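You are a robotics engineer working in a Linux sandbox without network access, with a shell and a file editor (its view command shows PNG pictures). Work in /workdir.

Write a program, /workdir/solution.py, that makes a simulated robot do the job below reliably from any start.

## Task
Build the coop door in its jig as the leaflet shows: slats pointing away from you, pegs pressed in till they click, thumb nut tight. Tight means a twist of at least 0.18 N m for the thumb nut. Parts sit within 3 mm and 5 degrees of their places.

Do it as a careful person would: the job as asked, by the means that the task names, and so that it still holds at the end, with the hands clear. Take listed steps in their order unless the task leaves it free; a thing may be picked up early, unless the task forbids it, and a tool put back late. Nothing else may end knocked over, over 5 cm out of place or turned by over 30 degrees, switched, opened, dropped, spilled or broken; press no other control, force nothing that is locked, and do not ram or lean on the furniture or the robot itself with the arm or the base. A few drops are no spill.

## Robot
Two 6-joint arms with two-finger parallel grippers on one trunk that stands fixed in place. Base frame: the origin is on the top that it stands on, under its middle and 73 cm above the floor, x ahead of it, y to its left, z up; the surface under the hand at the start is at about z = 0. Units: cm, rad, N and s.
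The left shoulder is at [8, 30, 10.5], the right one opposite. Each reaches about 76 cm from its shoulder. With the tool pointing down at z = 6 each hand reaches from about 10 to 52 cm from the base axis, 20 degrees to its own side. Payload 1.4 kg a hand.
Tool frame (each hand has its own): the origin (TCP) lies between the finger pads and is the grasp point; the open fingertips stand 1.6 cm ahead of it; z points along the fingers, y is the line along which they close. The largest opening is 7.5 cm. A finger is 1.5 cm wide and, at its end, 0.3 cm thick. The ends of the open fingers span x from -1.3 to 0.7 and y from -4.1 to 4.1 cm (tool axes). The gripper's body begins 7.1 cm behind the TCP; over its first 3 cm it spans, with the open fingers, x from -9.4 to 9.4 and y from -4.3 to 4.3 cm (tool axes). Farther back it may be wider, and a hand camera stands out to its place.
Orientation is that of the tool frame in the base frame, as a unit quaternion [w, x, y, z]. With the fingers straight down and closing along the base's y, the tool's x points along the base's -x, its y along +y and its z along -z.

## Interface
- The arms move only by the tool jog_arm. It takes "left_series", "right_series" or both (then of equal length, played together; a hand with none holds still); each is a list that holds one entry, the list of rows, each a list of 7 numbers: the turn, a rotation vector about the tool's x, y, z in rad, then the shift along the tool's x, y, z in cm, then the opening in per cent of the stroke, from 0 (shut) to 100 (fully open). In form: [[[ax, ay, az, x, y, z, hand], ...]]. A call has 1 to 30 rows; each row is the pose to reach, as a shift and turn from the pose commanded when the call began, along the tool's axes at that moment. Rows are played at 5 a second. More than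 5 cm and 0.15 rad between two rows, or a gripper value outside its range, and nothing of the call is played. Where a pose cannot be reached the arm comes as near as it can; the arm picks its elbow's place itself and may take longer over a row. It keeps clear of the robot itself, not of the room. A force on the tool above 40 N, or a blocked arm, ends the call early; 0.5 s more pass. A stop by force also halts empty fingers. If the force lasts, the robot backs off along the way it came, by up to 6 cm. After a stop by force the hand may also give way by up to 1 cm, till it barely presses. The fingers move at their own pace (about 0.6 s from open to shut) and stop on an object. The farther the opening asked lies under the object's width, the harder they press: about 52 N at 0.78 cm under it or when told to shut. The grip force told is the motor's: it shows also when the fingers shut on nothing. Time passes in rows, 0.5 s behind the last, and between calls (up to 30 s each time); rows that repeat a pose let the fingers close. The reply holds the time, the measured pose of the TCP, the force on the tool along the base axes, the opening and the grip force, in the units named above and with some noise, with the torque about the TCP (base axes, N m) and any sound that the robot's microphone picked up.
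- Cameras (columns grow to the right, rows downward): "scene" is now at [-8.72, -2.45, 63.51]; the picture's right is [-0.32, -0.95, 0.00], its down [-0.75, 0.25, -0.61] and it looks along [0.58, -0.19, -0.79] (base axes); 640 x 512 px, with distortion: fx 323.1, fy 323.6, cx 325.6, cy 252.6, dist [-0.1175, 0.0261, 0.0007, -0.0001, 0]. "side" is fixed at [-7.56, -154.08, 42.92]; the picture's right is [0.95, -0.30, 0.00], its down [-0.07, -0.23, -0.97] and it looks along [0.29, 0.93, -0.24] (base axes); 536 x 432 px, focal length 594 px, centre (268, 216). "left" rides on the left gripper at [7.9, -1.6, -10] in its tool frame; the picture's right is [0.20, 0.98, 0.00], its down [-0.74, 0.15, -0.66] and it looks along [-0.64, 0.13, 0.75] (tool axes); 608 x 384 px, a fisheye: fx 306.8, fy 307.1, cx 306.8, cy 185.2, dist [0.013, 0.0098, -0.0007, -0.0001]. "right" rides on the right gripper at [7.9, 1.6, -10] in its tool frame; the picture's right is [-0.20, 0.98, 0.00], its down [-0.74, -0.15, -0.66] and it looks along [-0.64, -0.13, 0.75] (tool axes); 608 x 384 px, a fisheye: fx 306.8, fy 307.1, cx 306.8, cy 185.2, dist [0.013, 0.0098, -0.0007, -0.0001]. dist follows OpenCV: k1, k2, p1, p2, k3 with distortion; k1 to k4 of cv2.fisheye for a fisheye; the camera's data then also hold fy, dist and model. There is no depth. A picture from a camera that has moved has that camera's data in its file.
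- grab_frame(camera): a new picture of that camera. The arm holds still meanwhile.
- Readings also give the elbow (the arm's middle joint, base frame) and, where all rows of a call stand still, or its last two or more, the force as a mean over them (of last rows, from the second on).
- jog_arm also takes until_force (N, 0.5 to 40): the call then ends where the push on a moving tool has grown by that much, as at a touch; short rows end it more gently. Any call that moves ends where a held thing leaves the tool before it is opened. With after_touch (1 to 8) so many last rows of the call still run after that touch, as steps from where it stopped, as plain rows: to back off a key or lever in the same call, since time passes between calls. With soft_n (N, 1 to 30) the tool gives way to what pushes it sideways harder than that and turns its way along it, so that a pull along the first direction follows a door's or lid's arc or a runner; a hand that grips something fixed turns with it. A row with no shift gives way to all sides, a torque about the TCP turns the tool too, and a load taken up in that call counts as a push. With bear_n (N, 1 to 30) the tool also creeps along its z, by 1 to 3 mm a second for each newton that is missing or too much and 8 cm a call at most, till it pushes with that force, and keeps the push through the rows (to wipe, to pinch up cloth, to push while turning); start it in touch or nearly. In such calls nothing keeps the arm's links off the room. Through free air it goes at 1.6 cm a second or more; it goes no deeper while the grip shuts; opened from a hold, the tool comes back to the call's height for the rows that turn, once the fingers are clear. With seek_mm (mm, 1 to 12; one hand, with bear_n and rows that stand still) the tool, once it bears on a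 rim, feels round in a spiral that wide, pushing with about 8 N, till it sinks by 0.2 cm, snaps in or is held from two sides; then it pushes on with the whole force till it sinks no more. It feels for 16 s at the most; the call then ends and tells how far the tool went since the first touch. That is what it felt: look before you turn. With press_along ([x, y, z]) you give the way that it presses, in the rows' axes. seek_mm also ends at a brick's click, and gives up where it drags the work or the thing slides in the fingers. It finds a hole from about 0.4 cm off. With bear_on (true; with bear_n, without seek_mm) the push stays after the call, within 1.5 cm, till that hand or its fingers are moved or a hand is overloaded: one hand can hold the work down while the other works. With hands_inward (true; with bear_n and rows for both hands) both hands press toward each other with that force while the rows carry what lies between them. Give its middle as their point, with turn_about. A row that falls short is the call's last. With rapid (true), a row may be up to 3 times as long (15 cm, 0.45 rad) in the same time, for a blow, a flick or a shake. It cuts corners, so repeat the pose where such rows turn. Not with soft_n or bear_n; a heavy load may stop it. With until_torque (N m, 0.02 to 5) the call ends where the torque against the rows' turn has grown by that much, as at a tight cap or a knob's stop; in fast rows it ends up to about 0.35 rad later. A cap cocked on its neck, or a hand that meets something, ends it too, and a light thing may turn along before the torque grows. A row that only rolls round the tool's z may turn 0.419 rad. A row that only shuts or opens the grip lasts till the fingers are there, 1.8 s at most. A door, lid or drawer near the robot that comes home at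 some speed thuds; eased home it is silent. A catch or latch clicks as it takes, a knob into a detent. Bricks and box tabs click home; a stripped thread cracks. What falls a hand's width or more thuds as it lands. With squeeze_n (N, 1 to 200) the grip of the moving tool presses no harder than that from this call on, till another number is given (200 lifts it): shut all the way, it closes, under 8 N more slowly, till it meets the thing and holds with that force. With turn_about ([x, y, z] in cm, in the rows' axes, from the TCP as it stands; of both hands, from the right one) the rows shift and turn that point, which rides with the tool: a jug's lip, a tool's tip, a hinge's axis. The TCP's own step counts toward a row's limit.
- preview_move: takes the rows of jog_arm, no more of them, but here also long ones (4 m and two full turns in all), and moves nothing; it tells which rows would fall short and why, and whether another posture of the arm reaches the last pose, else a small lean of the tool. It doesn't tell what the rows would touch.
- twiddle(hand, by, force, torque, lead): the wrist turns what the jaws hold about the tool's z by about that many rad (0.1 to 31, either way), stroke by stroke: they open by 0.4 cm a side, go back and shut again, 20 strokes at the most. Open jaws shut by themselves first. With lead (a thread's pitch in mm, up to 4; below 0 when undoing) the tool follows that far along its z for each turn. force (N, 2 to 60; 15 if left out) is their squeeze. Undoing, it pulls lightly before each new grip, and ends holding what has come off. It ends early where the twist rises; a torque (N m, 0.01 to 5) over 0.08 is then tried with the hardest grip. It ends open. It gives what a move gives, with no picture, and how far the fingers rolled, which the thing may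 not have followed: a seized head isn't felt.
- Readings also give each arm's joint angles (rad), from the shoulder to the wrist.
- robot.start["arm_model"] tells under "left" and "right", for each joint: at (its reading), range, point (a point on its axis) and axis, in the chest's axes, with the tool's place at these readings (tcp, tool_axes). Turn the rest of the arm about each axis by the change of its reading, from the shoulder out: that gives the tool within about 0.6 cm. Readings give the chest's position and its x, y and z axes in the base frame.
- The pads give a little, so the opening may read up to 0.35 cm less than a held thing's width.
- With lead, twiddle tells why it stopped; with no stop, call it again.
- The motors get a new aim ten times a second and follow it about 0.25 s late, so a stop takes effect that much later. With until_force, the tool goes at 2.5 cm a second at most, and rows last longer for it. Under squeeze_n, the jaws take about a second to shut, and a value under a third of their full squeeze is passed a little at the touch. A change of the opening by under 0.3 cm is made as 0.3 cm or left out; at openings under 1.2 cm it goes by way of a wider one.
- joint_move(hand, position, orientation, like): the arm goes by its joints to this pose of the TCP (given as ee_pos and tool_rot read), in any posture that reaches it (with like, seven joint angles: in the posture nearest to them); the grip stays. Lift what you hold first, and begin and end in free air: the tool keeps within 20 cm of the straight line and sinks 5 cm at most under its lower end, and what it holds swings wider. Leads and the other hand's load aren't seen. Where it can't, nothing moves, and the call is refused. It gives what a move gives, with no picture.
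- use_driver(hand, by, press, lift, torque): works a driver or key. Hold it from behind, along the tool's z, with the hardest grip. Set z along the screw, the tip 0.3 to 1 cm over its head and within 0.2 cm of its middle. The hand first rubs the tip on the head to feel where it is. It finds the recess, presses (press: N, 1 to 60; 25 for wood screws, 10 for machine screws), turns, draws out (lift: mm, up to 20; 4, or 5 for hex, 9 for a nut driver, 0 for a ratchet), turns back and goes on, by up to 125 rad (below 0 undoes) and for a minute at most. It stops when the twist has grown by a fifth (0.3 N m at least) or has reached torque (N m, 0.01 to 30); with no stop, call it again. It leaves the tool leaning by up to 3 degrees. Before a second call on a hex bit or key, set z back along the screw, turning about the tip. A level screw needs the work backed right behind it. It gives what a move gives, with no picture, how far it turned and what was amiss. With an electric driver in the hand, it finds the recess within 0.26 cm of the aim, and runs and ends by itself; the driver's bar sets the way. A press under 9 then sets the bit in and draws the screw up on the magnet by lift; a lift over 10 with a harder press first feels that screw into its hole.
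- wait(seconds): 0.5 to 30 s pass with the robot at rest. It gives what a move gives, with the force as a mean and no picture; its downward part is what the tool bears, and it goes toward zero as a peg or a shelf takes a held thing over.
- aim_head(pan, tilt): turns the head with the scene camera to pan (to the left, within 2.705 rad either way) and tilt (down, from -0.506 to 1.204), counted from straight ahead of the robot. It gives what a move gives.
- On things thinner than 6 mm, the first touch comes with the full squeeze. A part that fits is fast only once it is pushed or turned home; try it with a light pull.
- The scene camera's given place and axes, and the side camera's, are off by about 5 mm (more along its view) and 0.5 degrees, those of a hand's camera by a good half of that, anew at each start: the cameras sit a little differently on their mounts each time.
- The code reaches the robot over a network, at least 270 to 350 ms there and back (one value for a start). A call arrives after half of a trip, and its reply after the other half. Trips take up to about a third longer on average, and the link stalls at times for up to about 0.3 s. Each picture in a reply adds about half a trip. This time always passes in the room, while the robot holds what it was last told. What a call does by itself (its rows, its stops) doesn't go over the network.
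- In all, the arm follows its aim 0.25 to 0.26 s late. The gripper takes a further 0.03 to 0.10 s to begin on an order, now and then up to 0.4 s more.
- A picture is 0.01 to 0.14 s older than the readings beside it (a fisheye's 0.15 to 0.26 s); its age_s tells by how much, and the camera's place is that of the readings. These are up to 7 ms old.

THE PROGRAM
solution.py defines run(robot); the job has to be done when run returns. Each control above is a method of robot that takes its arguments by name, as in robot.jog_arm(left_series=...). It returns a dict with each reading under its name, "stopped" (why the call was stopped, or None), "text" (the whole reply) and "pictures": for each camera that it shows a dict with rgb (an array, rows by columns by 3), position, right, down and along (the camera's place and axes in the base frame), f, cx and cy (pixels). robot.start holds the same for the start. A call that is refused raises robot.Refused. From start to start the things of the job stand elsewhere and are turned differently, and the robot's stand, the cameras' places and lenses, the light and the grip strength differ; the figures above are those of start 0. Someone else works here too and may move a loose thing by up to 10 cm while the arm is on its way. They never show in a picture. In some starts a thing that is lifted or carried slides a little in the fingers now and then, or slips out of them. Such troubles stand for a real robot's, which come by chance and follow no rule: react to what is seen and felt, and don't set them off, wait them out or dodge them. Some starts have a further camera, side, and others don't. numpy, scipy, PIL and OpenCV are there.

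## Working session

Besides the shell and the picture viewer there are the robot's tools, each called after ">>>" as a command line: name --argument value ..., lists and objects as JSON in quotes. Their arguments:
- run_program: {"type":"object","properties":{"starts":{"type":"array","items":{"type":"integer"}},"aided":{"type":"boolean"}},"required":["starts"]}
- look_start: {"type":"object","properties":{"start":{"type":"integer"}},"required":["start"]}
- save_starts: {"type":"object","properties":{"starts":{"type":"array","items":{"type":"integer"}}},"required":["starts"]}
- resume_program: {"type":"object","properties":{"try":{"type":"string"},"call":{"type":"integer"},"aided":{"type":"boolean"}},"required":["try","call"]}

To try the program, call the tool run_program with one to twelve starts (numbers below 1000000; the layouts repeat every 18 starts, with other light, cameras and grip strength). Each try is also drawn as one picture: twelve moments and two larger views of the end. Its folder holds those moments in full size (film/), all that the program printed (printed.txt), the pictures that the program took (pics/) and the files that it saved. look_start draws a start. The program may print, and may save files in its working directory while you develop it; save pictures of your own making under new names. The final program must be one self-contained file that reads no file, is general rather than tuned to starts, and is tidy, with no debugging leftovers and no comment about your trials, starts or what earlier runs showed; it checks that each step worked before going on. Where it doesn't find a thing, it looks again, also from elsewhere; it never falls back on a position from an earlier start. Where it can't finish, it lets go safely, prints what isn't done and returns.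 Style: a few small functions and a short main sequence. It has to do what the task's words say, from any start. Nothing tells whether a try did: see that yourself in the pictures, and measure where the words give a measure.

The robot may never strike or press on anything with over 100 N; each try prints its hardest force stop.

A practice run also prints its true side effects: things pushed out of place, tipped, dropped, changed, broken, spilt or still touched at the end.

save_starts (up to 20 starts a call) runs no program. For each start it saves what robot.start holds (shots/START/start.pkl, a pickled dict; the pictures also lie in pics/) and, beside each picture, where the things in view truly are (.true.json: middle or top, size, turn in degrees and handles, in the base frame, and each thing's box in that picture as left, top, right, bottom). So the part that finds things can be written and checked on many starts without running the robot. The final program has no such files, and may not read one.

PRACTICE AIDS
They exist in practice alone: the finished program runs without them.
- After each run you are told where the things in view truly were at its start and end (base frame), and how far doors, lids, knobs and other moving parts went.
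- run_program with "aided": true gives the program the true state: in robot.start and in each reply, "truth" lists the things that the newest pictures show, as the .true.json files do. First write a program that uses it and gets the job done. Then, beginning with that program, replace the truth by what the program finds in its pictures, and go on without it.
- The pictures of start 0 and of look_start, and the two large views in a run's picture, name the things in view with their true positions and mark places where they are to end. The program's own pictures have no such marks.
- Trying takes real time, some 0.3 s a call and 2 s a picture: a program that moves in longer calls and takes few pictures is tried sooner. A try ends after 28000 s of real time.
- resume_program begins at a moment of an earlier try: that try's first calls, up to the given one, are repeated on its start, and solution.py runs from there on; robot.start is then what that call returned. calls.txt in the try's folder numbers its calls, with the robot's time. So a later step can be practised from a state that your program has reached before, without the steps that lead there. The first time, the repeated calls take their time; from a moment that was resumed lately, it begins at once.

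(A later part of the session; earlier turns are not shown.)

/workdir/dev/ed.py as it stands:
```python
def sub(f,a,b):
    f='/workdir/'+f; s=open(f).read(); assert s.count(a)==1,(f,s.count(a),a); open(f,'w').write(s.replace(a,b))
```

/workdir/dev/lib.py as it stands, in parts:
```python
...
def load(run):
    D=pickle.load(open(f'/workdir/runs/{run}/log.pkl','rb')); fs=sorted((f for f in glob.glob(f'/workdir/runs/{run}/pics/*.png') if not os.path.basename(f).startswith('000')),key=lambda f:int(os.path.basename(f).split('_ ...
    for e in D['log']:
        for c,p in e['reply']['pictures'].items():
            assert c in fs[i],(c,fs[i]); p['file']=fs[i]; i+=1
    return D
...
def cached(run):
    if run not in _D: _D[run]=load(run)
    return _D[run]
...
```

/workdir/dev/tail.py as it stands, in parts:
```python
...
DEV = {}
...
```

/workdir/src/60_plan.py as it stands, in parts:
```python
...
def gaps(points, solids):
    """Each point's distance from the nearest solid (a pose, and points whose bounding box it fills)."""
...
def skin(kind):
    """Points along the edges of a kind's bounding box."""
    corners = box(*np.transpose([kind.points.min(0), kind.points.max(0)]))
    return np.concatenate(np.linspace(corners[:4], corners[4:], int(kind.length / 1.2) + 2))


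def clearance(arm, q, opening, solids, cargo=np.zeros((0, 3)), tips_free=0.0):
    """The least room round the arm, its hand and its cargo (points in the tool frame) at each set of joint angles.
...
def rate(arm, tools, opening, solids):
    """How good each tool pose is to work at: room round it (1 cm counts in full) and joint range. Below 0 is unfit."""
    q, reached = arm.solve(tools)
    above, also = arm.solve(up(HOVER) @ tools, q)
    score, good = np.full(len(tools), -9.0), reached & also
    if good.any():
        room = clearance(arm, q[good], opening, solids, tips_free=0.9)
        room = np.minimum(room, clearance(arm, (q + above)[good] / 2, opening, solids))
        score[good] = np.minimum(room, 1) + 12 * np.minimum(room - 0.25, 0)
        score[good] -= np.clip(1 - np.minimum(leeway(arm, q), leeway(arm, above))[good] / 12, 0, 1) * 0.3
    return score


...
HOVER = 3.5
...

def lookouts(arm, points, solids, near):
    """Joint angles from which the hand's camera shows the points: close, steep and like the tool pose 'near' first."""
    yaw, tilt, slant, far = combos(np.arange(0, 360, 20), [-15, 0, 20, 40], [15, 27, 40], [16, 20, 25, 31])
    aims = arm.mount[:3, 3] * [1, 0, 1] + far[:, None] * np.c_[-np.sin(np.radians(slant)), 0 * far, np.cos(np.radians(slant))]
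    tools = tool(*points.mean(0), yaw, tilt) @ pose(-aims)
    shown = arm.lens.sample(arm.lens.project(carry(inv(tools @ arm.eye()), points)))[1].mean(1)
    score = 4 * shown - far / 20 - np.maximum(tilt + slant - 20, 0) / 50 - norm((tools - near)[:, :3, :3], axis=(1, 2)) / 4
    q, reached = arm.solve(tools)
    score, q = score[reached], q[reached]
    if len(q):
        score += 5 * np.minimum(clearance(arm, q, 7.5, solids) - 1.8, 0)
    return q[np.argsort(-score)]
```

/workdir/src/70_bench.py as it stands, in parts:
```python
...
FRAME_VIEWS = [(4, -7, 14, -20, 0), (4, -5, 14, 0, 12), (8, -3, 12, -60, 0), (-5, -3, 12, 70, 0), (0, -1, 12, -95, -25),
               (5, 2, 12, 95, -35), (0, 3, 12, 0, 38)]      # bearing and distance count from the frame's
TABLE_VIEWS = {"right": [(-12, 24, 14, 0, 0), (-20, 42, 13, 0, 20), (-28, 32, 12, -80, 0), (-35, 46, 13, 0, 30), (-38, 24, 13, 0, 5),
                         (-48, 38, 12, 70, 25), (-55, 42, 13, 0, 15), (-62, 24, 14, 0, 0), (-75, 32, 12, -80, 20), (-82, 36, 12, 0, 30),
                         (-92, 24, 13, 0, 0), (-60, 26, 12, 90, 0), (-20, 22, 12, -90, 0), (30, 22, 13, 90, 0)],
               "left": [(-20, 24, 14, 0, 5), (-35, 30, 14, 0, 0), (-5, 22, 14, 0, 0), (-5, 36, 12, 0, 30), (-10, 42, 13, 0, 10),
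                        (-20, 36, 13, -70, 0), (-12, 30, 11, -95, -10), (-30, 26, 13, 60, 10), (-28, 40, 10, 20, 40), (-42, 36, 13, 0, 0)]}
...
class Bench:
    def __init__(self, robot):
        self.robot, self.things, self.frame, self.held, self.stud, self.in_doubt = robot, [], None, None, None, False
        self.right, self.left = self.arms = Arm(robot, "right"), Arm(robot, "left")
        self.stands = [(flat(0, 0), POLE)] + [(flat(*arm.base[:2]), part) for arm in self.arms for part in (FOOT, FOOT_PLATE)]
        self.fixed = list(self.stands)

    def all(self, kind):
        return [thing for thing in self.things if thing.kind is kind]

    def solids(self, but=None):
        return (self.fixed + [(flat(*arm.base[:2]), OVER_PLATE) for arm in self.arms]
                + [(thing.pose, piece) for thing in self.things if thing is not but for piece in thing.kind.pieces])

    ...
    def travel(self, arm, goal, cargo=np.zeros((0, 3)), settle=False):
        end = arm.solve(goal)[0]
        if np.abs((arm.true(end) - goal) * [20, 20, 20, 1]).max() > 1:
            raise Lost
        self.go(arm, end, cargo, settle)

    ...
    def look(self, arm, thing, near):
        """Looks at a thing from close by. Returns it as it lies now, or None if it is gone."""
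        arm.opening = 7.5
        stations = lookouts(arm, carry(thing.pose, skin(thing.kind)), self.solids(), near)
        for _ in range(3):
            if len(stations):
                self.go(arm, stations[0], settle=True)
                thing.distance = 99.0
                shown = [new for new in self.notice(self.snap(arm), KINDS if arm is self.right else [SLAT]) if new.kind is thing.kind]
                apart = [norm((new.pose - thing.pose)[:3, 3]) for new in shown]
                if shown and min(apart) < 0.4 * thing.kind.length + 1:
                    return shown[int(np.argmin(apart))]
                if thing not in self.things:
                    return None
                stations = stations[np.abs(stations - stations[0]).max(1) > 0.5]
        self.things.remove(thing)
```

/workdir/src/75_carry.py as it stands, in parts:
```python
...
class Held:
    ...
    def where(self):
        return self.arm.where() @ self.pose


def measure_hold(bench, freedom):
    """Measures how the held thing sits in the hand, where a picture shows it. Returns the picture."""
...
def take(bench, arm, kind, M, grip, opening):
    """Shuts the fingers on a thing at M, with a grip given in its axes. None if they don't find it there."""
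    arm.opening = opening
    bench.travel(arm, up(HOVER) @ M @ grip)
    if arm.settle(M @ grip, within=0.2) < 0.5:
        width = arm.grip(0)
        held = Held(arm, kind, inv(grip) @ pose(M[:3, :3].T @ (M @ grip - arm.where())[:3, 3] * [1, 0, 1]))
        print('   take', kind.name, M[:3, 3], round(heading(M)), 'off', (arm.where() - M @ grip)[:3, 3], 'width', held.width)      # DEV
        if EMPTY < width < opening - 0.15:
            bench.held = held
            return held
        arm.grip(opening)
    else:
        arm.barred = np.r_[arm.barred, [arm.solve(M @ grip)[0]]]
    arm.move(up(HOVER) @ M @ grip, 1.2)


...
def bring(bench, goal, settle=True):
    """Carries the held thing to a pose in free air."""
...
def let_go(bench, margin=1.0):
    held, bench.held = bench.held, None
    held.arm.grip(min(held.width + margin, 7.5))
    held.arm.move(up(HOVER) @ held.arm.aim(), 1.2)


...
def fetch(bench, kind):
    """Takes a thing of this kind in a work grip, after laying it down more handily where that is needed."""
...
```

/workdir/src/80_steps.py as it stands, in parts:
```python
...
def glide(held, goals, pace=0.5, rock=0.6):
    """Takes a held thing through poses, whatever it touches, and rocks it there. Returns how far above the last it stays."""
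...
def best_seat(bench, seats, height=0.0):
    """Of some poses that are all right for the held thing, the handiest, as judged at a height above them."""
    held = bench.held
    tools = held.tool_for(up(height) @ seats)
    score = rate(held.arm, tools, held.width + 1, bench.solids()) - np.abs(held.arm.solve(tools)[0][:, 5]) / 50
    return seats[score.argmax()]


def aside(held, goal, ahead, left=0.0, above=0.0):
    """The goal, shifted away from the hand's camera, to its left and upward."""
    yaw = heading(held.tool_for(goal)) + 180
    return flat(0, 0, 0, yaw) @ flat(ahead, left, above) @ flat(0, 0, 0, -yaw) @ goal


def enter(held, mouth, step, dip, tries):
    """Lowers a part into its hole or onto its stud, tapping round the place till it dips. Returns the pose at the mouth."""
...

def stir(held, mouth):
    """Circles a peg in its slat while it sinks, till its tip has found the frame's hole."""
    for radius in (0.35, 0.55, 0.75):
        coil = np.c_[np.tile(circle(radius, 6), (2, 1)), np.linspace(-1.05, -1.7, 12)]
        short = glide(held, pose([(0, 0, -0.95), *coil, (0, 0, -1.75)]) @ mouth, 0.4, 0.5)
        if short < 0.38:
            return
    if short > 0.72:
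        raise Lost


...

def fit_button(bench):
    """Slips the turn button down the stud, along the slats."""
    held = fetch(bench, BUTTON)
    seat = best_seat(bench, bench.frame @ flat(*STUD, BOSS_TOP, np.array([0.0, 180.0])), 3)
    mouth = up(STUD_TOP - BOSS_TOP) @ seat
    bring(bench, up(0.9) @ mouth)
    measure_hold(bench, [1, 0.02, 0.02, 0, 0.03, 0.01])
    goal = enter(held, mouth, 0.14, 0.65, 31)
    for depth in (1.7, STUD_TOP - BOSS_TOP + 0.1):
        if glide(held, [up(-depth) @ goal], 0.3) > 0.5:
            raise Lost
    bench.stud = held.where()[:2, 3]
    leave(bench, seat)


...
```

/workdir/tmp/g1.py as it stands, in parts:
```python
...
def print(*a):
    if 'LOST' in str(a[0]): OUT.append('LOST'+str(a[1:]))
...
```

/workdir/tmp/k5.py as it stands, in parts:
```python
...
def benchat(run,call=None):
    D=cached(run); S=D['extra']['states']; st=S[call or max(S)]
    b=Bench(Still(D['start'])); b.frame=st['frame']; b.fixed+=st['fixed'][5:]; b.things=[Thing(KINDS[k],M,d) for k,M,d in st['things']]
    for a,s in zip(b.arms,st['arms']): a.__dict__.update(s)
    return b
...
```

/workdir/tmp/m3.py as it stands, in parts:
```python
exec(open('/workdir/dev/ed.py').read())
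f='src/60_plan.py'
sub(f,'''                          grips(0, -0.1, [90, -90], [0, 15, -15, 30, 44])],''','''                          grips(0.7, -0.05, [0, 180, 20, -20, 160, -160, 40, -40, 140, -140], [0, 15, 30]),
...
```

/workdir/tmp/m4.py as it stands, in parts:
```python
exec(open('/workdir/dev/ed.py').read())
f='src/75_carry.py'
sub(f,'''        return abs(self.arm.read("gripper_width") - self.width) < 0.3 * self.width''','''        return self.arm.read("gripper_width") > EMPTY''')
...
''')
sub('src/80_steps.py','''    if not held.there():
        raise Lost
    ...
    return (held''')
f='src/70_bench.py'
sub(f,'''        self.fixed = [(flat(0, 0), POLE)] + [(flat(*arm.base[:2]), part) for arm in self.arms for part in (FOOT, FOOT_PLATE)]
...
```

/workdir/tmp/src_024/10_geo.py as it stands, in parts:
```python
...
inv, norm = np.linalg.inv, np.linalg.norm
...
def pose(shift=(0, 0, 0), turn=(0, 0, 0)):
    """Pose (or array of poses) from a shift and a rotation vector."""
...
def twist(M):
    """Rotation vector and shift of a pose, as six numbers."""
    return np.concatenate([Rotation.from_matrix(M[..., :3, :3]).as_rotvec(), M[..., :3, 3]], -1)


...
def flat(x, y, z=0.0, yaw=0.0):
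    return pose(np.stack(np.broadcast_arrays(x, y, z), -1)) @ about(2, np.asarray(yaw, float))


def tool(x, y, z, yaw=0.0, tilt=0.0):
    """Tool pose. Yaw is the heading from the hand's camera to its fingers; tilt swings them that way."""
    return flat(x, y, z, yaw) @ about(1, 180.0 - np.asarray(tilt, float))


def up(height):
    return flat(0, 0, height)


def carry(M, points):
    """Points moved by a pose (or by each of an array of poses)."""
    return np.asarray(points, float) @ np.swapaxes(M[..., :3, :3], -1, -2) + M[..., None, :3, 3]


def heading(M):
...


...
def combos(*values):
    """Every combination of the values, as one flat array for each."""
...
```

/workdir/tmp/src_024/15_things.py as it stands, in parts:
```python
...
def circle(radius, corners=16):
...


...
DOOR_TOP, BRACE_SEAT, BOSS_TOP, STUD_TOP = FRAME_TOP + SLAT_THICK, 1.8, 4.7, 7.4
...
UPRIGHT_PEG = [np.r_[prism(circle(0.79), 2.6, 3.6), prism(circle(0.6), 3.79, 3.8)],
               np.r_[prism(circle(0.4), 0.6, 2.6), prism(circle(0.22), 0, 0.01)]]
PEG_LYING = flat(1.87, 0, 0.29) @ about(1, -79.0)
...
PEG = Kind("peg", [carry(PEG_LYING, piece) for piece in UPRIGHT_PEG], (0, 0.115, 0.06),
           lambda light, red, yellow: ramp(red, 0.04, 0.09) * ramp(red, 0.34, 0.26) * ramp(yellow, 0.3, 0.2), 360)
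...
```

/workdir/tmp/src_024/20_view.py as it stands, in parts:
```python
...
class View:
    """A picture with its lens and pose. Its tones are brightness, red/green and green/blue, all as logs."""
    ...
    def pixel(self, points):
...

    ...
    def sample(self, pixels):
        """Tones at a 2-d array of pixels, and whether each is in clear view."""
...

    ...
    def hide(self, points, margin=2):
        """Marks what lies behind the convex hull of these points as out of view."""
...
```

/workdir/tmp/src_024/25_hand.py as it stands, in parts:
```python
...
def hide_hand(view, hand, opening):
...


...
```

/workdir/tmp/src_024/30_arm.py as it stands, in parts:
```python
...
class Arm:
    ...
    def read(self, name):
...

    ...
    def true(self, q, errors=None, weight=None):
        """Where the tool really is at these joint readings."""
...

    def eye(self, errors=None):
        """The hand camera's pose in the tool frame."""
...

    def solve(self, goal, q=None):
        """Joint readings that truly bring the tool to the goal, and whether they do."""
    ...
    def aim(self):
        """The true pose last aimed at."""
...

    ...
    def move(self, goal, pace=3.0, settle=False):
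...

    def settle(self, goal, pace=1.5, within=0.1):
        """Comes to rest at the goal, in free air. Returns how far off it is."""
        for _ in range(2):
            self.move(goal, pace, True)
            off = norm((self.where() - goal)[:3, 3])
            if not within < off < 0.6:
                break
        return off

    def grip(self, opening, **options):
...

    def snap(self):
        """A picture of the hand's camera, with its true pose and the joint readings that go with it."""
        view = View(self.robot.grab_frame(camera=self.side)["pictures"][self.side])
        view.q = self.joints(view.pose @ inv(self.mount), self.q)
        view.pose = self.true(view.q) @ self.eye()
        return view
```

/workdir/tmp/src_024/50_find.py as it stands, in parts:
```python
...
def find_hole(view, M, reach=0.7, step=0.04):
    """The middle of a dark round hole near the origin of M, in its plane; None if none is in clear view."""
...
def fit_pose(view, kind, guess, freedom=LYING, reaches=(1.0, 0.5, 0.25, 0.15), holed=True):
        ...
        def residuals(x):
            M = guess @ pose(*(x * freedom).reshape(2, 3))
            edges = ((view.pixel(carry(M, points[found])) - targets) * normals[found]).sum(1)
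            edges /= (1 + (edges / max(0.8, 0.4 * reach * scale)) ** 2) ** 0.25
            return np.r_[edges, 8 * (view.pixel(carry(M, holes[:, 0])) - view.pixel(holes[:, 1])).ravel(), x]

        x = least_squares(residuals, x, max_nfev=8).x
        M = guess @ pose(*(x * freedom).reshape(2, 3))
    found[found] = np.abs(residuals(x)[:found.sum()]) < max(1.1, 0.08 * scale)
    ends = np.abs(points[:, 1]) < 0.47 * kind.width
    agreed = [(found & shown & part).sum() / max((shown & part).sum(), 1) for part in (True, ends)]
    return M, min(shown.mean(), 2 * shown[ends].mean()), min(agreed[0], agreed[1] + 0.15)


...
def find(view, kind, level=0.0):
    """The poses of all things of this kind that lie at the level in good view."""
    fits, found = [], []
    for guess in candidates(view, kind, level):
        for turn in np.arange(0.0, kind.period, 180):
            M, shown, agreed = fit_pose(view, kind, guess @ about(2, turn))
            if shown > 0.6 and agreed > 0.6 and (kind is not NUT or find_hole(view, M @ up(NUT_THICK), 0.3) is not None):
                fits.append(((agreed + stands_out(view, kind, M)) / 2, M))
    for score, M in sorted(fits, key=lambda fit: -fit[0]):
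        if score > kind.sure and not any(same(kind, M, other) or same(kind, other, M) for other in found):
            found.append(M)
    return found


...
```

```bash
cd /workdir && cut -c1-200 runs/026_start21/out.txt; python3 - <<'EOF'
import pickle
D=pickle.load(open('/workdir/runs/026_start21/log.pkl','rb'))
for i,e in enumerate(D['log'],1):
    r=e['reply']
    if 4<i<10 or i>88: print(i,e['name'],r.get('t'),r.get('right_ee_pos'),r.get('right_gripper_width'),r.get('right_grasp_force'),e['args'].get('squeeze_n'))
EOF
```

```text
[0] restored (np.float64(0.017320508075685328), '024_start21', 79)
[3] plan 0.7533377316485698 [-0. -0. -1.] True
[76] RES thumb nut A 4.800000000000011 2.49 2.49 2.49 2.49 2.49 2.49 2.49 2.49 2.49 2.49 2.49 2.49 2.49 2.49 2.49 2.49 2.49 2.49
[96] RES thumb nut B 3.2000000000000455 2.49 2.49 2.49 2.49 2.49 2.44 0.00
5 jog_arm 297.2 [46.51, -59.51, 2.72] 4.41 0.0 None
6 jog_arm 300.2 [46.71, -59.65, 3.01] 2.55 5.7 6
7 jog_arm 302.0 [46.72, -59.63, 3.01] 2.49 47.7 200
8 jog_arm 304.4 [46.73, -59.66, 3.05] 4.38 0.0 None
9 jog_arm 309.1 [46.2, -59.36, 2.55] 4.38 0.1 None
89 jog_arm 547.6 [46.56, -59.66, 2.54] 4.38 0.1 None
90 jog_arm 550.6 [46.82, -59.86, 2.88] 2.49 48.3 None
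91 jog_arm 553.1 [46.84, -59.87, 2.92] 4.38 0.0 None
92 jog_arm 557.7 [46.35, -59.5, 2.95] 4.38 0.0 None
93 jog_arm 560.9 [46.45, -59.55, 2.95] 2.44 47.9 None
94 jog_arm 563.3 [46.48, -59.56, 3.02] 4.35 0.1 None
95 jog_arm 567.9 [46.51, -59.43, 2.45] 4.35 0.1 None
96 jog_arm 571.1 [46.42, -59.38, 2.35] 0.0 39.3 None
97 jog_arm 573.4 [46.41, -59.4, 2.35] 5.02 0.1 None
98 jog_arm 575.0 [47.98, -60.62, 7.25] 5.02 0.2 None
```

```bash
cd /workdir && export OMP_NUM_THREADS=1 && grep -h "frame" runs/024_start*/out.txt | cut -c1-170; cat > tmp/n4.py <<'EOF'
exec(open('/workdir/dev/ed.py').read())
f='src/30_arm.py'
sub(f,'''        for _ in range(2):
            self.move(goal, pace, True)
            off = norm((self.where() - goal)[:3, 3])
            if not within < off < 0.6:
                break
        return off
''','''        for limit in (within, 0.3, 0):
            self.move(goal, pace, True)
            off = norm((self.where() - goal)[:3, 3])
            if not limit < off < 0.9 or self.read("wrist_force")[2] > 7:
                break
        return off
''')
sub(f,'''    def snap(self):''','''    def shut(self):
        """Shuts the fingers, gently at first so as not to tip the thing between them."""
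        self.grip(0, squeeze_n=6)
        return self.grip(0, squeeze_n=200)

    def snap(self):''')
sub('src/75_carry.py','width = arm.grip(0)','width = arm.shut()')
f='src/50_find.py'
sub(f,'max(1.1, 0.08 * scale)','max(1.1, (0.07 + kind.length / 300) * scale)')
sub(f,'if shown > 0.6 and agreed','if shown > (0.4 if kind is PEG else 0.6) and agreed')
f='src/60_plan.py'
sub(f,'def lookouts(arm, points, solids, near):','def lookouts(arm, points, solids, near, screens=()):')
sub(f,'''    """Joint angles from which the hand's camera shows the points: close, steep and like the tool pose 'near' first."""''',
'''    """Joint angles from which the hand's camera shows the points: past the screens, close, steep and like 'near' first."""''')
sub(f,'''    q, reached = arm.solve(tools)
    score, q = score[reached], q[reached]
''','''    rays = np.linspace(points.mean(0), (tools @ arm.eye())[:, :3, 3], 20)[2:8]
    score += np.minimum(gaps(rays, screens).min(0), 1.5)
    q, reached = arm.solve(tools)
    score, q = score[reached], q[reached]
''')
sub('src/70_bench.py','skin(thing.kind)), self.solids(), near)','skin(thing.kind)), self.solids(), near, self.fixed)')
f='src/80_steps.py'
s=open('/workdir/'+f).read(); a,b=s.index('def stir('),s.index('def fit_button')
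open('/workdir/'+f,'w').write(s[:a]+'''def sink(held, mouth):
    """Pushes a peg on through its slat into the frame, steering against the wrist's give and stirring where it catches."""
    upright, steer = mouth @ PEG_LYING, np.zeros(6)
    for depth, radius in ((1.5, 0), (1.9, 0), (2.2, 0), (2.4, 0), (2.2, 0.4), (2.4, 0.6), (2.6, 0)):
        way = np.c_[np.r_[circle(radius, 6 if radius else 0), [(0, 0)]], np.full(7 if radius else 1, -depth)]
        glide(held, upright @ pose(way + steer[3:], steer[:3]) @ inv(PEG_LYING), 0.3, 0.5)
        off = twist(inv(upright) @ held.where() @ PEG_LYING)
        print('   sink', depth, radius, off * [57.3, 57.3, 57.3, 1, 1, 1])      # DEV
        if off[5] < -1.6:
            break
        steer -= off * [0.8, 0.8, 0, 0.8, 0.8, 0]
    glide(held, [up(off[5] + 0.1) @ mouth], 0.3, 0.5)
    if off[5] > -0.95:
        raise Lost


def stand_peg(bench, mouth):
    """Brings a peg to its hole and sets its tip into the slat. Returns the peg's pose at the hole's mouth."""
    held = fetch(bench, PEG)
    goal = best_seat(bench, flat(*mouth, np.arange(0, 360, 10.0)) @ inv(PEG_LYING), -1.75)
    bring(bench, aside(held, goal, 2.7, 0, 0.9))
    place = find_hole(measure_hold(bench, [0.02, 0.02, 0.5, 0, 0, 0]), flat(*mouth))
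    print('   hole', None if place is None else place - mouth)      # DEV
    if place is None:
        raise Lost
    return enter(held, pose(place - mouth) @ goal, 0.25, 0.85, 5)


def press(bench, place):
    """Presses a standing peg with the shut fingers' ends till it clicks. Returns how far above its home they got."""
    arm, steer = bench.right, np.zeros(2)
    yaw, tilt = combos(np.arange(0, 360, 30), [0, 5, 10, 15])
    tools = tool(*place, DOOR_TOP + 1.2, yaw, tilt) @ pose([-0.2, 0, -1.6])
    home = tools[(rate(arm, tools, 0, bench.solids()) - norm((tools - arm.aim())[:, :3, :3], axis=(1, 2)) / 20 - tilt / 30).argmax()]
    arm.opening = 0
    bench.travel(arm, up(3) @ home)
    arm.settle(up(1.8) @ home)
    for depth in np.arange(-0.8, 2.5, 0.35):
        clicked = "snap" in arm.sounds
        moved = arm.move(flat(*steer, -depth) @ home, 0.3)
        off, force = (arm.where() - home)[:3, 3], arm.read("wrist_force")[2]
        steer = np.clip(steer - 0.6 * off[:2], -0.9, 0.9)
        print('   press %.1f' % depth, off, arm.read('wrist_force'), arm.sounds, round(heading(home) + 180), round(np.degrees(np.arccos(-home[2, 2]))))      # DEV
        if clicked or not moved or force > 32 or norm(off[:2]) > 0.6 or off[2] < -0.7:
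            break
    arm.move(up(HOVER) @ home, 1.2)
    return off[2]


def fit_peg(bench, hole):
    """Stands a peg in its hole and presses it home. One that doesn't click is taken by its head and set in anew."""
    arm, mouth = bench.right, carry(bench.frame, [[*hole[:2], DOOR_TOP]])[0]
    if bench.standing is None:
        goal, arm.sounds = stand_peg(bench, mouth), ""
    else:
        goal, stands, grip = bench.standing
        if take(bench, arm, PEG, stands, grip, PEG.width + 1.2):
            bench.standing = None
    if bench.held:
        sink(bench.held, goal)
        bench.standing = goal, bench.held.where(), inv(bench.held.pose)
        let_go(bench, 0.9)
    height = press(bench, (goal @ PEG_LYING)[:2, 3])
    if "snap" in arm.sounds or height < -0.7:
        bench.standing = None
    if "snap" not in arm.sounds:
        raise Lost
    bench.fixed.append((flat(*mouth[:2], DOOR_TOP - 2.6), UPRIGHT_PEG[0]))


'''+s[b:])
sub('src/70_bench.py','''        self.robot, self.things, self.frame, self.held, self.stud, self.in_doubt = robot, [], None, None, None, False
''','''        self.robot, self.things, self.frame, self.stud = robot, [], None, None
        self.held, self.standing, self.in_doubt = None, None, False
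''')
EOF
python3 tmp/n4.py; cat > tmp/n5.py <<'EOF'
# survey coverage for pegs
exec(open('/workdir/tmp/m2.py').read().rsplit("if __name__",1)[0])
b=benchat('024_start21',79); arm=b.right
x,y=b.frame[:2,3]-arm.base[:2]
st=list(np.add(FRAME_VIEWS,[np.degrees(np.arctan2(y,x)),np.hypot(x,y),0,0,0]))+TABLE_VIEWS['right']
X,Y=np.meshgrid(np.arange(2,64,1.),np.arange(-78,12,1.),indexing='ij'); P=np.dstack([X,Y,0*X+.6])
def cover(s):
    bearing,radius,h,yaw,tilt=s; xy=arm.base[:2]+radius*np.array([np.cos(np.radians(bearing)),np.sin(np.radians(bearing))])
    q,ok=arm.solve(tool(*xy,h,bearing+yaw,tilt))
    if not ok or clearance(arm,q[None],7.5,b.fixed)[0]<=2: return None
    v=View(cached('024_start21')['start']['pictures']['right']); v.pose=arm.true(q)@arm.eye(); hide_hand(v,arm.true(q),7.5)
    for M,c in b.fixed: v.hide(carry(M,c))
    sh=np.mean([v.sample(v.pixel(P+[*d,0]))[1] for d in circle(1.0,8)],0)
    edge=np.all([(lambda p:(p[...,0]>0)&(p[...,0]<608)&(p[...,1]>0))(v.pixel(P+[*d,0])) for d in circle(2.0,4)],0)
    return sh*edge*(norm(P[...,:2]-v.pose[:2,3],axis=2)<1.2*v.pose[2,3])
free=gaps(P,b.fixed)>0.3
if __name__=='__main__':
  C=[cover(s) for s in st]; print([c is None for c in C]); C=np.array([c for c in C if c is not None]); n=(C>.6).sum(0)
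  for i in range(len(X)-1,-1,-2): print('%2d '%X[i,0]+''.join('#' if not free[i,j] else str(min(n[i,j],9)) for j in range(X.shape[1]-1,-1,-1)))
  need=free&(n<2)&(Y<-12)&(X>10)&(X<58)&(Y>-76); res=[]
  for s in zip(*combos([-20,0,20,40,60],[15,18,21],[11,13],[-60,-30,0,30,60],[-25,-10,0])):
    c=cover(s)
    if c is not None: res.append(((c>.6)[need&(X<22)&(Y>-40)].sum(),s))
  print(need.sum(),(need&(X<22)&(Y>-40)).sum(),[(int(a),np.int32(s).tolist()) for a,s in sorted(res,key=lambda r:-r[0])[:6]])
EOF
python3 tmp/n5.py
```

```text
[78] frame [ 37.95 -18.99] ['race', 'slat', 'slat', 'slat', 'slat', 'peg', 'lock', 'peg', ' nut', 'tton', 'peg', 'peg', 'peg', 'peg', 'peg', 'peg']
[78] frame [ 36.88 -17.62] ['slat', 'slat', 'slat', 'slat', ' nut', 'peg', 'peg', 'peg', 'lock', 'peg', 'peg', 'peg', 'peg', 'tton']
[78] frame [ 36.38 -18.75] ['race', 'slat', 'slat', 'slat', 'slat', 'peg', 'peg', 'peg', 'peg', 'tton', 'lock', 'peg', 'peg', 'peg', 'peg', ' nut']
[78] frame [ 37.47 -18.  ] ['race', 'slat', 'slat', 'slat', 'slat', 'lock', 'peg', 'peg', 'tton', 'peg', 'peg', 'peg', 'peg', 'peg', 'peg', ' nut']
[78] frame [ 36.88 -18.25] ['race', 'slat', 'slat', 'slat', 'slat', 'tton', 'peg', 'lock', 'peg', 'peg', 'peg', 'peg', 'peg', 'peg', 'peg', ' nut']
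[78] frame [ 37.38 -18.62] ['race', 'slat', 'slat', 'slat', 'slat', ' nut', 'peg', 'lock', 'peg', 'peg', 'peg', 'peg', 'peg', 'peg', 'tton', 'peg']
[False, False, False, False, False, False, False, False, False, False, False, False, False, False, False, False, False, False, False, False, False]
63 0000000###########################################0000000000000000000000000000000000000000
61 0000000###########################################0000000000000000000000000000000000000000
59 0000000###########################################1111111000001111000000000000000000000000
57 0000000###########################################1111111111121111111000000000000000000000
55 0001110###########################################1111111112233332221100000000000000000000
53 000111111000000000000000111101100000000000000000011111111111223333332222000000000000000000
51 0000000000######################################111111122222222233333222210000000000000000
49 0000000111######################################111222222223332333444443332200000000000000
47 0000111111######################################111111333343333323334444333222110000000000
45 0001111111######################################222223332344433332333344433322211100000000
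43 0011111111######################################333334443444445333223334442222221000100000
41 0000000221######################################355344444443345555543433343333322111111000
39 0000001100######################################355664454433445555553323334333333222111100
37 0000111100######################################246666654346666675665322344333333222221110
35 0001111110######################################255667874666777777656544455344443322222221
33 0011111210######################################356788887777776666664555545434444332222222
31 0011111210######################################346667887666665566644455432333443222211111
29 0111112220######################################355667888655555566544454444233344222222111
27 0111122220######################################344556677766666676655555443333333322222221
25 0011111110######################################344445667765566677775555533434443332222222
23 0000011110######################################233344556775555677776666544443455432222222
21 0000011000######################################233444346676555566766655544443455543222222
19 000000000001111111111111111111111222211112223443443333334456555566555555444443345433112222
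17 000000000000111111123333344344444434565566666644443223333335655565555444333332223344322222
15 000000000000011111113333333344444444566566555543333222223333554444444444333342233333322222
13 000000000000001111112323333444445544444455554333333433333332243345555554422211123333332220
11 000000000000000111101222233444552222000011111112222332211111123444445544322211123444442000
 9 0000000000000000000111222233555#####################11111111122444444444444333334444440000
 7 0000000000000000000000111333112#####################11011111112344444444443333444454210000
 5 000000###########00000000111111#####################00000011113334444444433333444332210000
 3 000000###########00000000111111#####################00000000013333444444333323333322110000
414 24 [(24, [40, 15, 13, -60, 0]), (24, [40, 18, 11, -60, -10]), (24, [40, 18, 11, -60, 0]), (24, [40, 18, 13, -60, -10]), (24, [40, 18, 13, -60, 0]), (24, [40, 21, 11, -60, -10])]
```

```bash
cd /workdir && ls src dev && wc -l src/*.py && cat src/10_geo.py src/15_things.py src/20_view.py
```

```text
dev:
a1.py
a10.py
a2.py
a3.py
a4.py
a5.py
a6.py
a7.py
a8.py
a9.py
b1.py
b2.py
bot0.py
build.sh
cam0.py
e1.py
e10.py
e11.py
e12.py
e2.py
e3.py
e4.py
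e5.py
e6.py
e7.py
e8.py
e9.py
ed.py
fake.py
fake2.py
gen4.py
holes0.py
kin0.py
lib.py
mont.py
rs.py
tail.py
x1.py
x2.py
x3.py
x4.py
x5.py
x_common.py

src:
10_geo.py
15_things.py
20_view.py
25_hand.py
30_arm.py
40_calib.py
50_find.py
60_plan.py
70_bench.py
75_carry.py
80_steps.py
90_main.py
   79 src/10_geo.py
   62 src/15_things.py
   79 src/20_view.py
   29 src/25_hand.py
  181 src/30_arm.py
  128 src/40_calib.py
  176 src/50_find.py
  183 src/60_plan.py
  185 src/70_bench.py
  170 src/75_carry.py
  235 src/80_steps.py
   39 src/90_main.py
 1546 total
"""Builds the coop door in its jig: brace, four slats, eight pegs, turn button, thumb nut.

Lengths are in cm, headings and tilts in degrees, poses are 4 x 4 matrices in the base frame.
"""
import cv2
import numpy as np
from scipy import ndimage
from scipy.optimize import least_squares
from scipy.spatial.transform import Rotation

inv, norm = np.linalg.inv, np.linalg.norm


class Trouble(Exception):
    """A step can't be finished."""


class Lost(Exception):
    """A step has to begin anew: its part has left the hand or won't go in, or the arm's way is barred."""


# ---------------------------------------------------------------- geometry

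def pose(shift=(0, 0, 0), turn=(0, 0, 0)):
    """Pose (or array of poses) from a shift and a rotation vector."""
    shift, turn = np.broadcast_arrays(np.asarray(shift, float), np.asarray(turn, float))
    M = np.zeros(shift.shape[:-1] + (4, 4))
    M[..., :3, :3] = Rotation.from_rotvec(turn.reshape(-1, 3).copy()).as_matrix().reshape(M[..., :3, :3].shape)
    M[..., :3, 3], M[..., 3, 3] = shift, 1
    return M


def from_axes(axes, place):
    u, _, vt = np.linalg.svd(np.transpose(axes))
    M = pose(place)
    M[:3, :3] = u @ vt
    return M


def twist(M):
    """Rotation vector and shift of a pose, as six numbers."""
    return np.concatenate([Rotation.from_matrix(M[..., :3, :3]).as_rotvec(), M[..., :3, 3]], -1)


def about(axis, degrees):
    return pose(turn=np.radians(degrees)[..., None] * np.eye(3)[axis])


def flat(x, y, z=0.0, yaw=0.0):
    return pose(np.stack(np.broadcast_arrays(x, y, z), -1)) @ about(2, np.asarray(yaw, float))


def tool(x, y, z, yaw=0.0, tilt=0.0):
    """Tool pose. Yaw is the heading from the hand's camera to its fingers; tilt swings them that way."""
    return flat(x, y, z, yaw) @ about(1, 180.0 - np.asarray(tilt, float))


def up(height):
    return flat(0, 0, height)


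def carry(M, points):
    """Points moved by a pose (or by each of an array of poses)."""
    return np.asarray(points, float) @ np.swapaxes(M[..., :3, :3], -1, -2) + M[..., None, :3, 3]


def heading(M):
    return np.degrees(np.arctan2(M[..., 1, 0], M[..., 0, 0]))


def wrap(degrees, period=360):
    return (degrees + period / 2) % period - period / 2


def combos(*values):
    """Every combination of the values, as one flat array for each."""
    return [a.ravel().astype(float) for a in np.meshgrid(*values, indexing="ij")]


# ---------------------------------------------------------------- the things, each in its own axes as it lies

def prism(outline, low, high):
    return np.array([[x, y, z] for z in (low, high) for x, y in outline], float)


def box(xs, ys, zs):
    return np.array([[x, y, z] for x in xs for y in ys for z in zs], float)


def circle(radius, corners=16):
    return radius * np.stack([f(np.arange(corners) * 2 * np.pi / corners) for f in (np.cos, np.sin)], 1)


def ramp(value, none, full):
    return np.clip((value - none) / (full - none), 0, 1)


class Kind:
    """A kind of thing: its convex pieces, its holes, and its tones beyond the table's (typical ones, and a test)."""

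    def __init__(self, name, pieces, tones, likeness, period=180, holes=()):
        self.name, self.pieces, self.likeness, self.period = name, pieces, likeness, period
        self.tones, self.holes = np.array(tones, np.float32), np.reshape(holes, (-1, 3))
        self.points = np.concatenate(pieces)
        self.length, self.width, self.height = np.ptp(self.points, axis=0)
        self.sure = 0.78 if name == 'peg' else 0.55


TABLE, WALL = np.array([[-4, -79], [74, 42]]), 44.5
FRAME_TOP, SLAT_THICK, BLOCK_TOP, NUT_THICK = 3.4, 1.2, 2.2, 1.6
DOOR_TOP, BRACE_SEAT, BOSS_TOP, STUD_TOP = FRAME_TOP + SLAT_THICK, 1.8, 4.7, 7.4
GROOVES = 6.2 * (np.arange(4) - 1.5)
HOLES = np.array([[x, y, FRAME_TOP] for x in (9.5, -9.5) for y in GROOVES])
STUD = (0, -14)
JIG = [box((-13.7, 13.7), (-18.2, 18.2), (0, 2.5)), box((-16.8, 14.1), (-18.55, 18.55), (0, 1.25)),
       box((-15.7, -14), (-14.5, 14.5), (0, 4.3)), box((-11.5, 11.5), (-16, 16), (0, 3.7)),
       box((-7, 7), (13, 16.6), (0, 4.8)), box((-1.3, 1.3), (-15.3, -12.7), (0, BOSS_TOP)),
       box((-0.3, 0.3), (-14.3, -13.7), (0, STUD_TOP))]
LEAFLET, LEAFLET_LEAN = box((0, 8), (-21.3, 21.3), (0, 30)), 25.0

# An upright peg has its tip at the origin. A lying one rests on its head's rim and on its shank, tip ahead.
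UPRIGHT_PEG = [np.r_[prism(circle(0.79), 2.6, 3.6), prism(circle(0.6), 3.79, 3.8)],
               np.r_[prism(circle(0.4), 0.6, 2.6), prism(circle(0.22), 0, 0.01)]]
PEG_LYING = flat(1.87, 0, 0.29) @ about(1, -79.0)

BRACE = Kind("brace", [prism([(-14.05, 0), (-13.05, 1.6), (11.5, 1.6), (14.05, 0), (13.05, -1.6), (-11.5, -1.6)], 0, 1.6)], (0, 0, 0.08),
             lambda light, red, yellow: ramp(yellow - red, 0.02, 0.06) * ramp(yellow, 0.34, 0.26) * ramp(red, -0.25, -0.15))
SLAT = Kind("slat", [prism([(-14, -2.4), (-14, 2.4), (11.76, 2.4), (14.16, 0), (11.76, -2.4)], 0, SLAT_THICK)], (0, 0.08, 0.47),
            lambda light, red, yellow: ramp(yellow - abs(red), 0.17, 0.3), 360, [(-9.5, 0, SLAT_THICK), (9.5, 0, SLAT_THICK)])
PEG = Kind("peg", [carry(PEG_LYING, piece) for piece in UPRIGHT_PEG], (0, 0.115, 0.06),
           lambda light, red, yellow: ramp(red, 0.04, 0.09) * ramp(red, 0.34, 0.26) * ramp(yellow, 0.3, 0.2), 360)
BUTTON = Kind("turn button", [box((-3.4, 3.4), (-1, 1), (0, 1.2))], (0, -0.7, 0.14),
              lambda light, red, yellow: ramp(red, -0.25, -0.4), 180, [(0, 0, 1.2)])
NUT = Kind("thumb nut", [prism(circle(1.4, 8), 0.4, NUT_THICK), prism(circle(0.6, 8), 0, 0.4)], (-0.7, -0.11, -0.19),
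           lambda light, red, yellow: np.maximum(ramp(red + yellow + 0.1 * light, -0.17, -0.24), ramp(light, -0.9, -1.25))
           * ramp(red, -0.5, -0.35), 45, [(0, 0, NUT_THICK)])
BLOCK = Kind("peg block", [box((-7.7, 7.7), (-4.25, 4.25), (0, BLOCK_TOP))], (0, -0.04, -0.09),
             lambda light, red, yellow: ramp(red + yellow, -0.04, -0.09) * ramp(red + yellow, -0.28, -0.2))
KINDS = [BRACE, SLAT, PEG, BUTTON, NUT, BLOCK]


# ---------------------------------------------------------------- pictures

class View:
    """A picture with its lens and pose. Its tones are brightness, red/green and green/blue, all as logs."""

    def __init__(self, picture):
        self.rgb = np.asarray(picture["rgb"], np.float32)
        self.pose = from_axes([picture["right"], picture["down"], picture["along"]], picture["position"])
        self.focal = np.array([picture["f"], picture.get("fy", picture["f"])])
        self.centre = np.array([picture["cx"], picture["cy"]])
        self.dist = np.r_[picture.get("dist", []), np.zeros(5)]
        self.fisheye = picture.get("model") == "fisheye"
        logs = np.log(cv2.GaussianBlur(self.rgb, (0, 0), 0.7) + 4)
        self.tones = np.dstack([logs.mean(2), logs[..., 0] - logs[..., 1], logs[..., 1] - logs[..., 2]])
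        self.clear = np.ones(self.rgb.shape[:2], np.float32)

    def bend(self, d):
        """The lens' distortion of ideal picture coordinates."""
        k, r2 = self.dist, (d * d).sum(-1, keepdims=True)
        if self.fisheye:
            return d * (1 + r2 * (k[0] + r2 * (k[1] + r2 * (k[2] + r2 * k[3]))))
        p, r2 = k[[3, 2]], np.minimum(r2, 3)
        return d * (1 + r2 * (k[0] + r2 * (k[1] + r2 * k[4])) + 2 * (d @ p)[..., None]) + p * r2

    def project(self, local):
        """Pixels of points given in the camera's own axes."""
        side = np.maximum(norm(local[..., :2], axis=-1), 1e-9)
        scale = np.arctan2(side, local[..., 2]) / side if self.fisheye else 1 / np.maximum(local[..., 2], 1e-3)
        return self.bend(local[..., :2] * scale[..., None]) * self.focal + self.centre

    def pixel(self, points):
        return self.project((np.asarray(points, float) - self.pose[:3, 3]) @ self.pose[:3, :3])

    def ray(self, pixels):
        """Directions of pixels in the camera's own axes."""
        seen = (np.asarray(pixels, float) - self.centre) / self.focal
        d = seen.copy()
        for _ in range(20):
            d += seen - self.bend(d)
        r = np.maximum(norm(d, axis=-1, keepdims=True), 1e-9)
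        angle = r if self.fisheye else np.arctan(r)
        return np.concatenate([d / r * np.sin(angle), np.cos(angle)], -1)

    def ground(self, pixels, height):
        """Where the pixels' rays meet a level plane."""
        way = self.ray(pixels) @ self.pose[:3, :3].T
        return self.pose[:3, 3] + way * ((height - self.pose[2, 3]) / np.minimum(way[..., 2], -0.05))[..., None]

    def sample(self, pixels):
        """Tones at a 2-d array of pixels, and whether each is in clear view."""
        u, v = np.moveaxis(pixels, -1, 0).astype(np.float32)
        return (cv2.remap(self.tones, u, v, cv2.INTER_LINEAR, borderMode=cv2.BORDER_REPLICATE),
                cv2.remap(self.clear, u, v, cv2.INTER_LINEAR) > 0.99)

    def plan(self, low, high, height, step):
        """The view from above of a level rectangle: its points, tones and clear part (rows run along x)."""
        x, y = np.meshgrid(*[np.arange(a, b, step) for a, b in zip(low[:2], high[:2])], indexing="ij")
        points = np.dstack([x, y, np.full_like(x, height)])
        return (points, *self.sample(self.pixel(points)))

    def balance(self, tone):
        """Makes the tones count from the table's: its given colour, and its brightness in this picture."""
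        self.tones -= tone
        _, tones, clear = self.plan(*TABLE, 0, 0.7)
        plain = clear & (np.abs(tones[..., 1:]).max(-1) < 0.03)
        self.tones[..., 0] -= np.median(tones[plain, 0] if plain.sum() > 50 else self.tones[..., 0])

    def hide(self, points, margin=2):
        """Marks what lies behind the convex hull of these points as out of view."""
        points = np.asarray(points)
        local = carry(inv(self.pose), (points[:, None] + np.linspace(0, 1, 5)[:, None, None, None] * (points - points[:, None])).reshape(-1, 3))
        local = local[local[:, 2] > (0.05 if self.fisheye else 0.4) * norm(local, axis=1)]
        if len(local):
            hull = local[cv2.convexHull(np.float32(local[:, :2] / local[:, 2:]), returnPoints=False)[:, 0]]
            edge = np.int32(self.project(np.linspace(hull, np.roll(hull, -1, 0), 12, axis=1).reshape(-1, 3)))
            cv2.fillPoly(self.clear, [edge], 0)
            cv2.polylines(self.clear, [edge], True, 0, 2 * margin)
```

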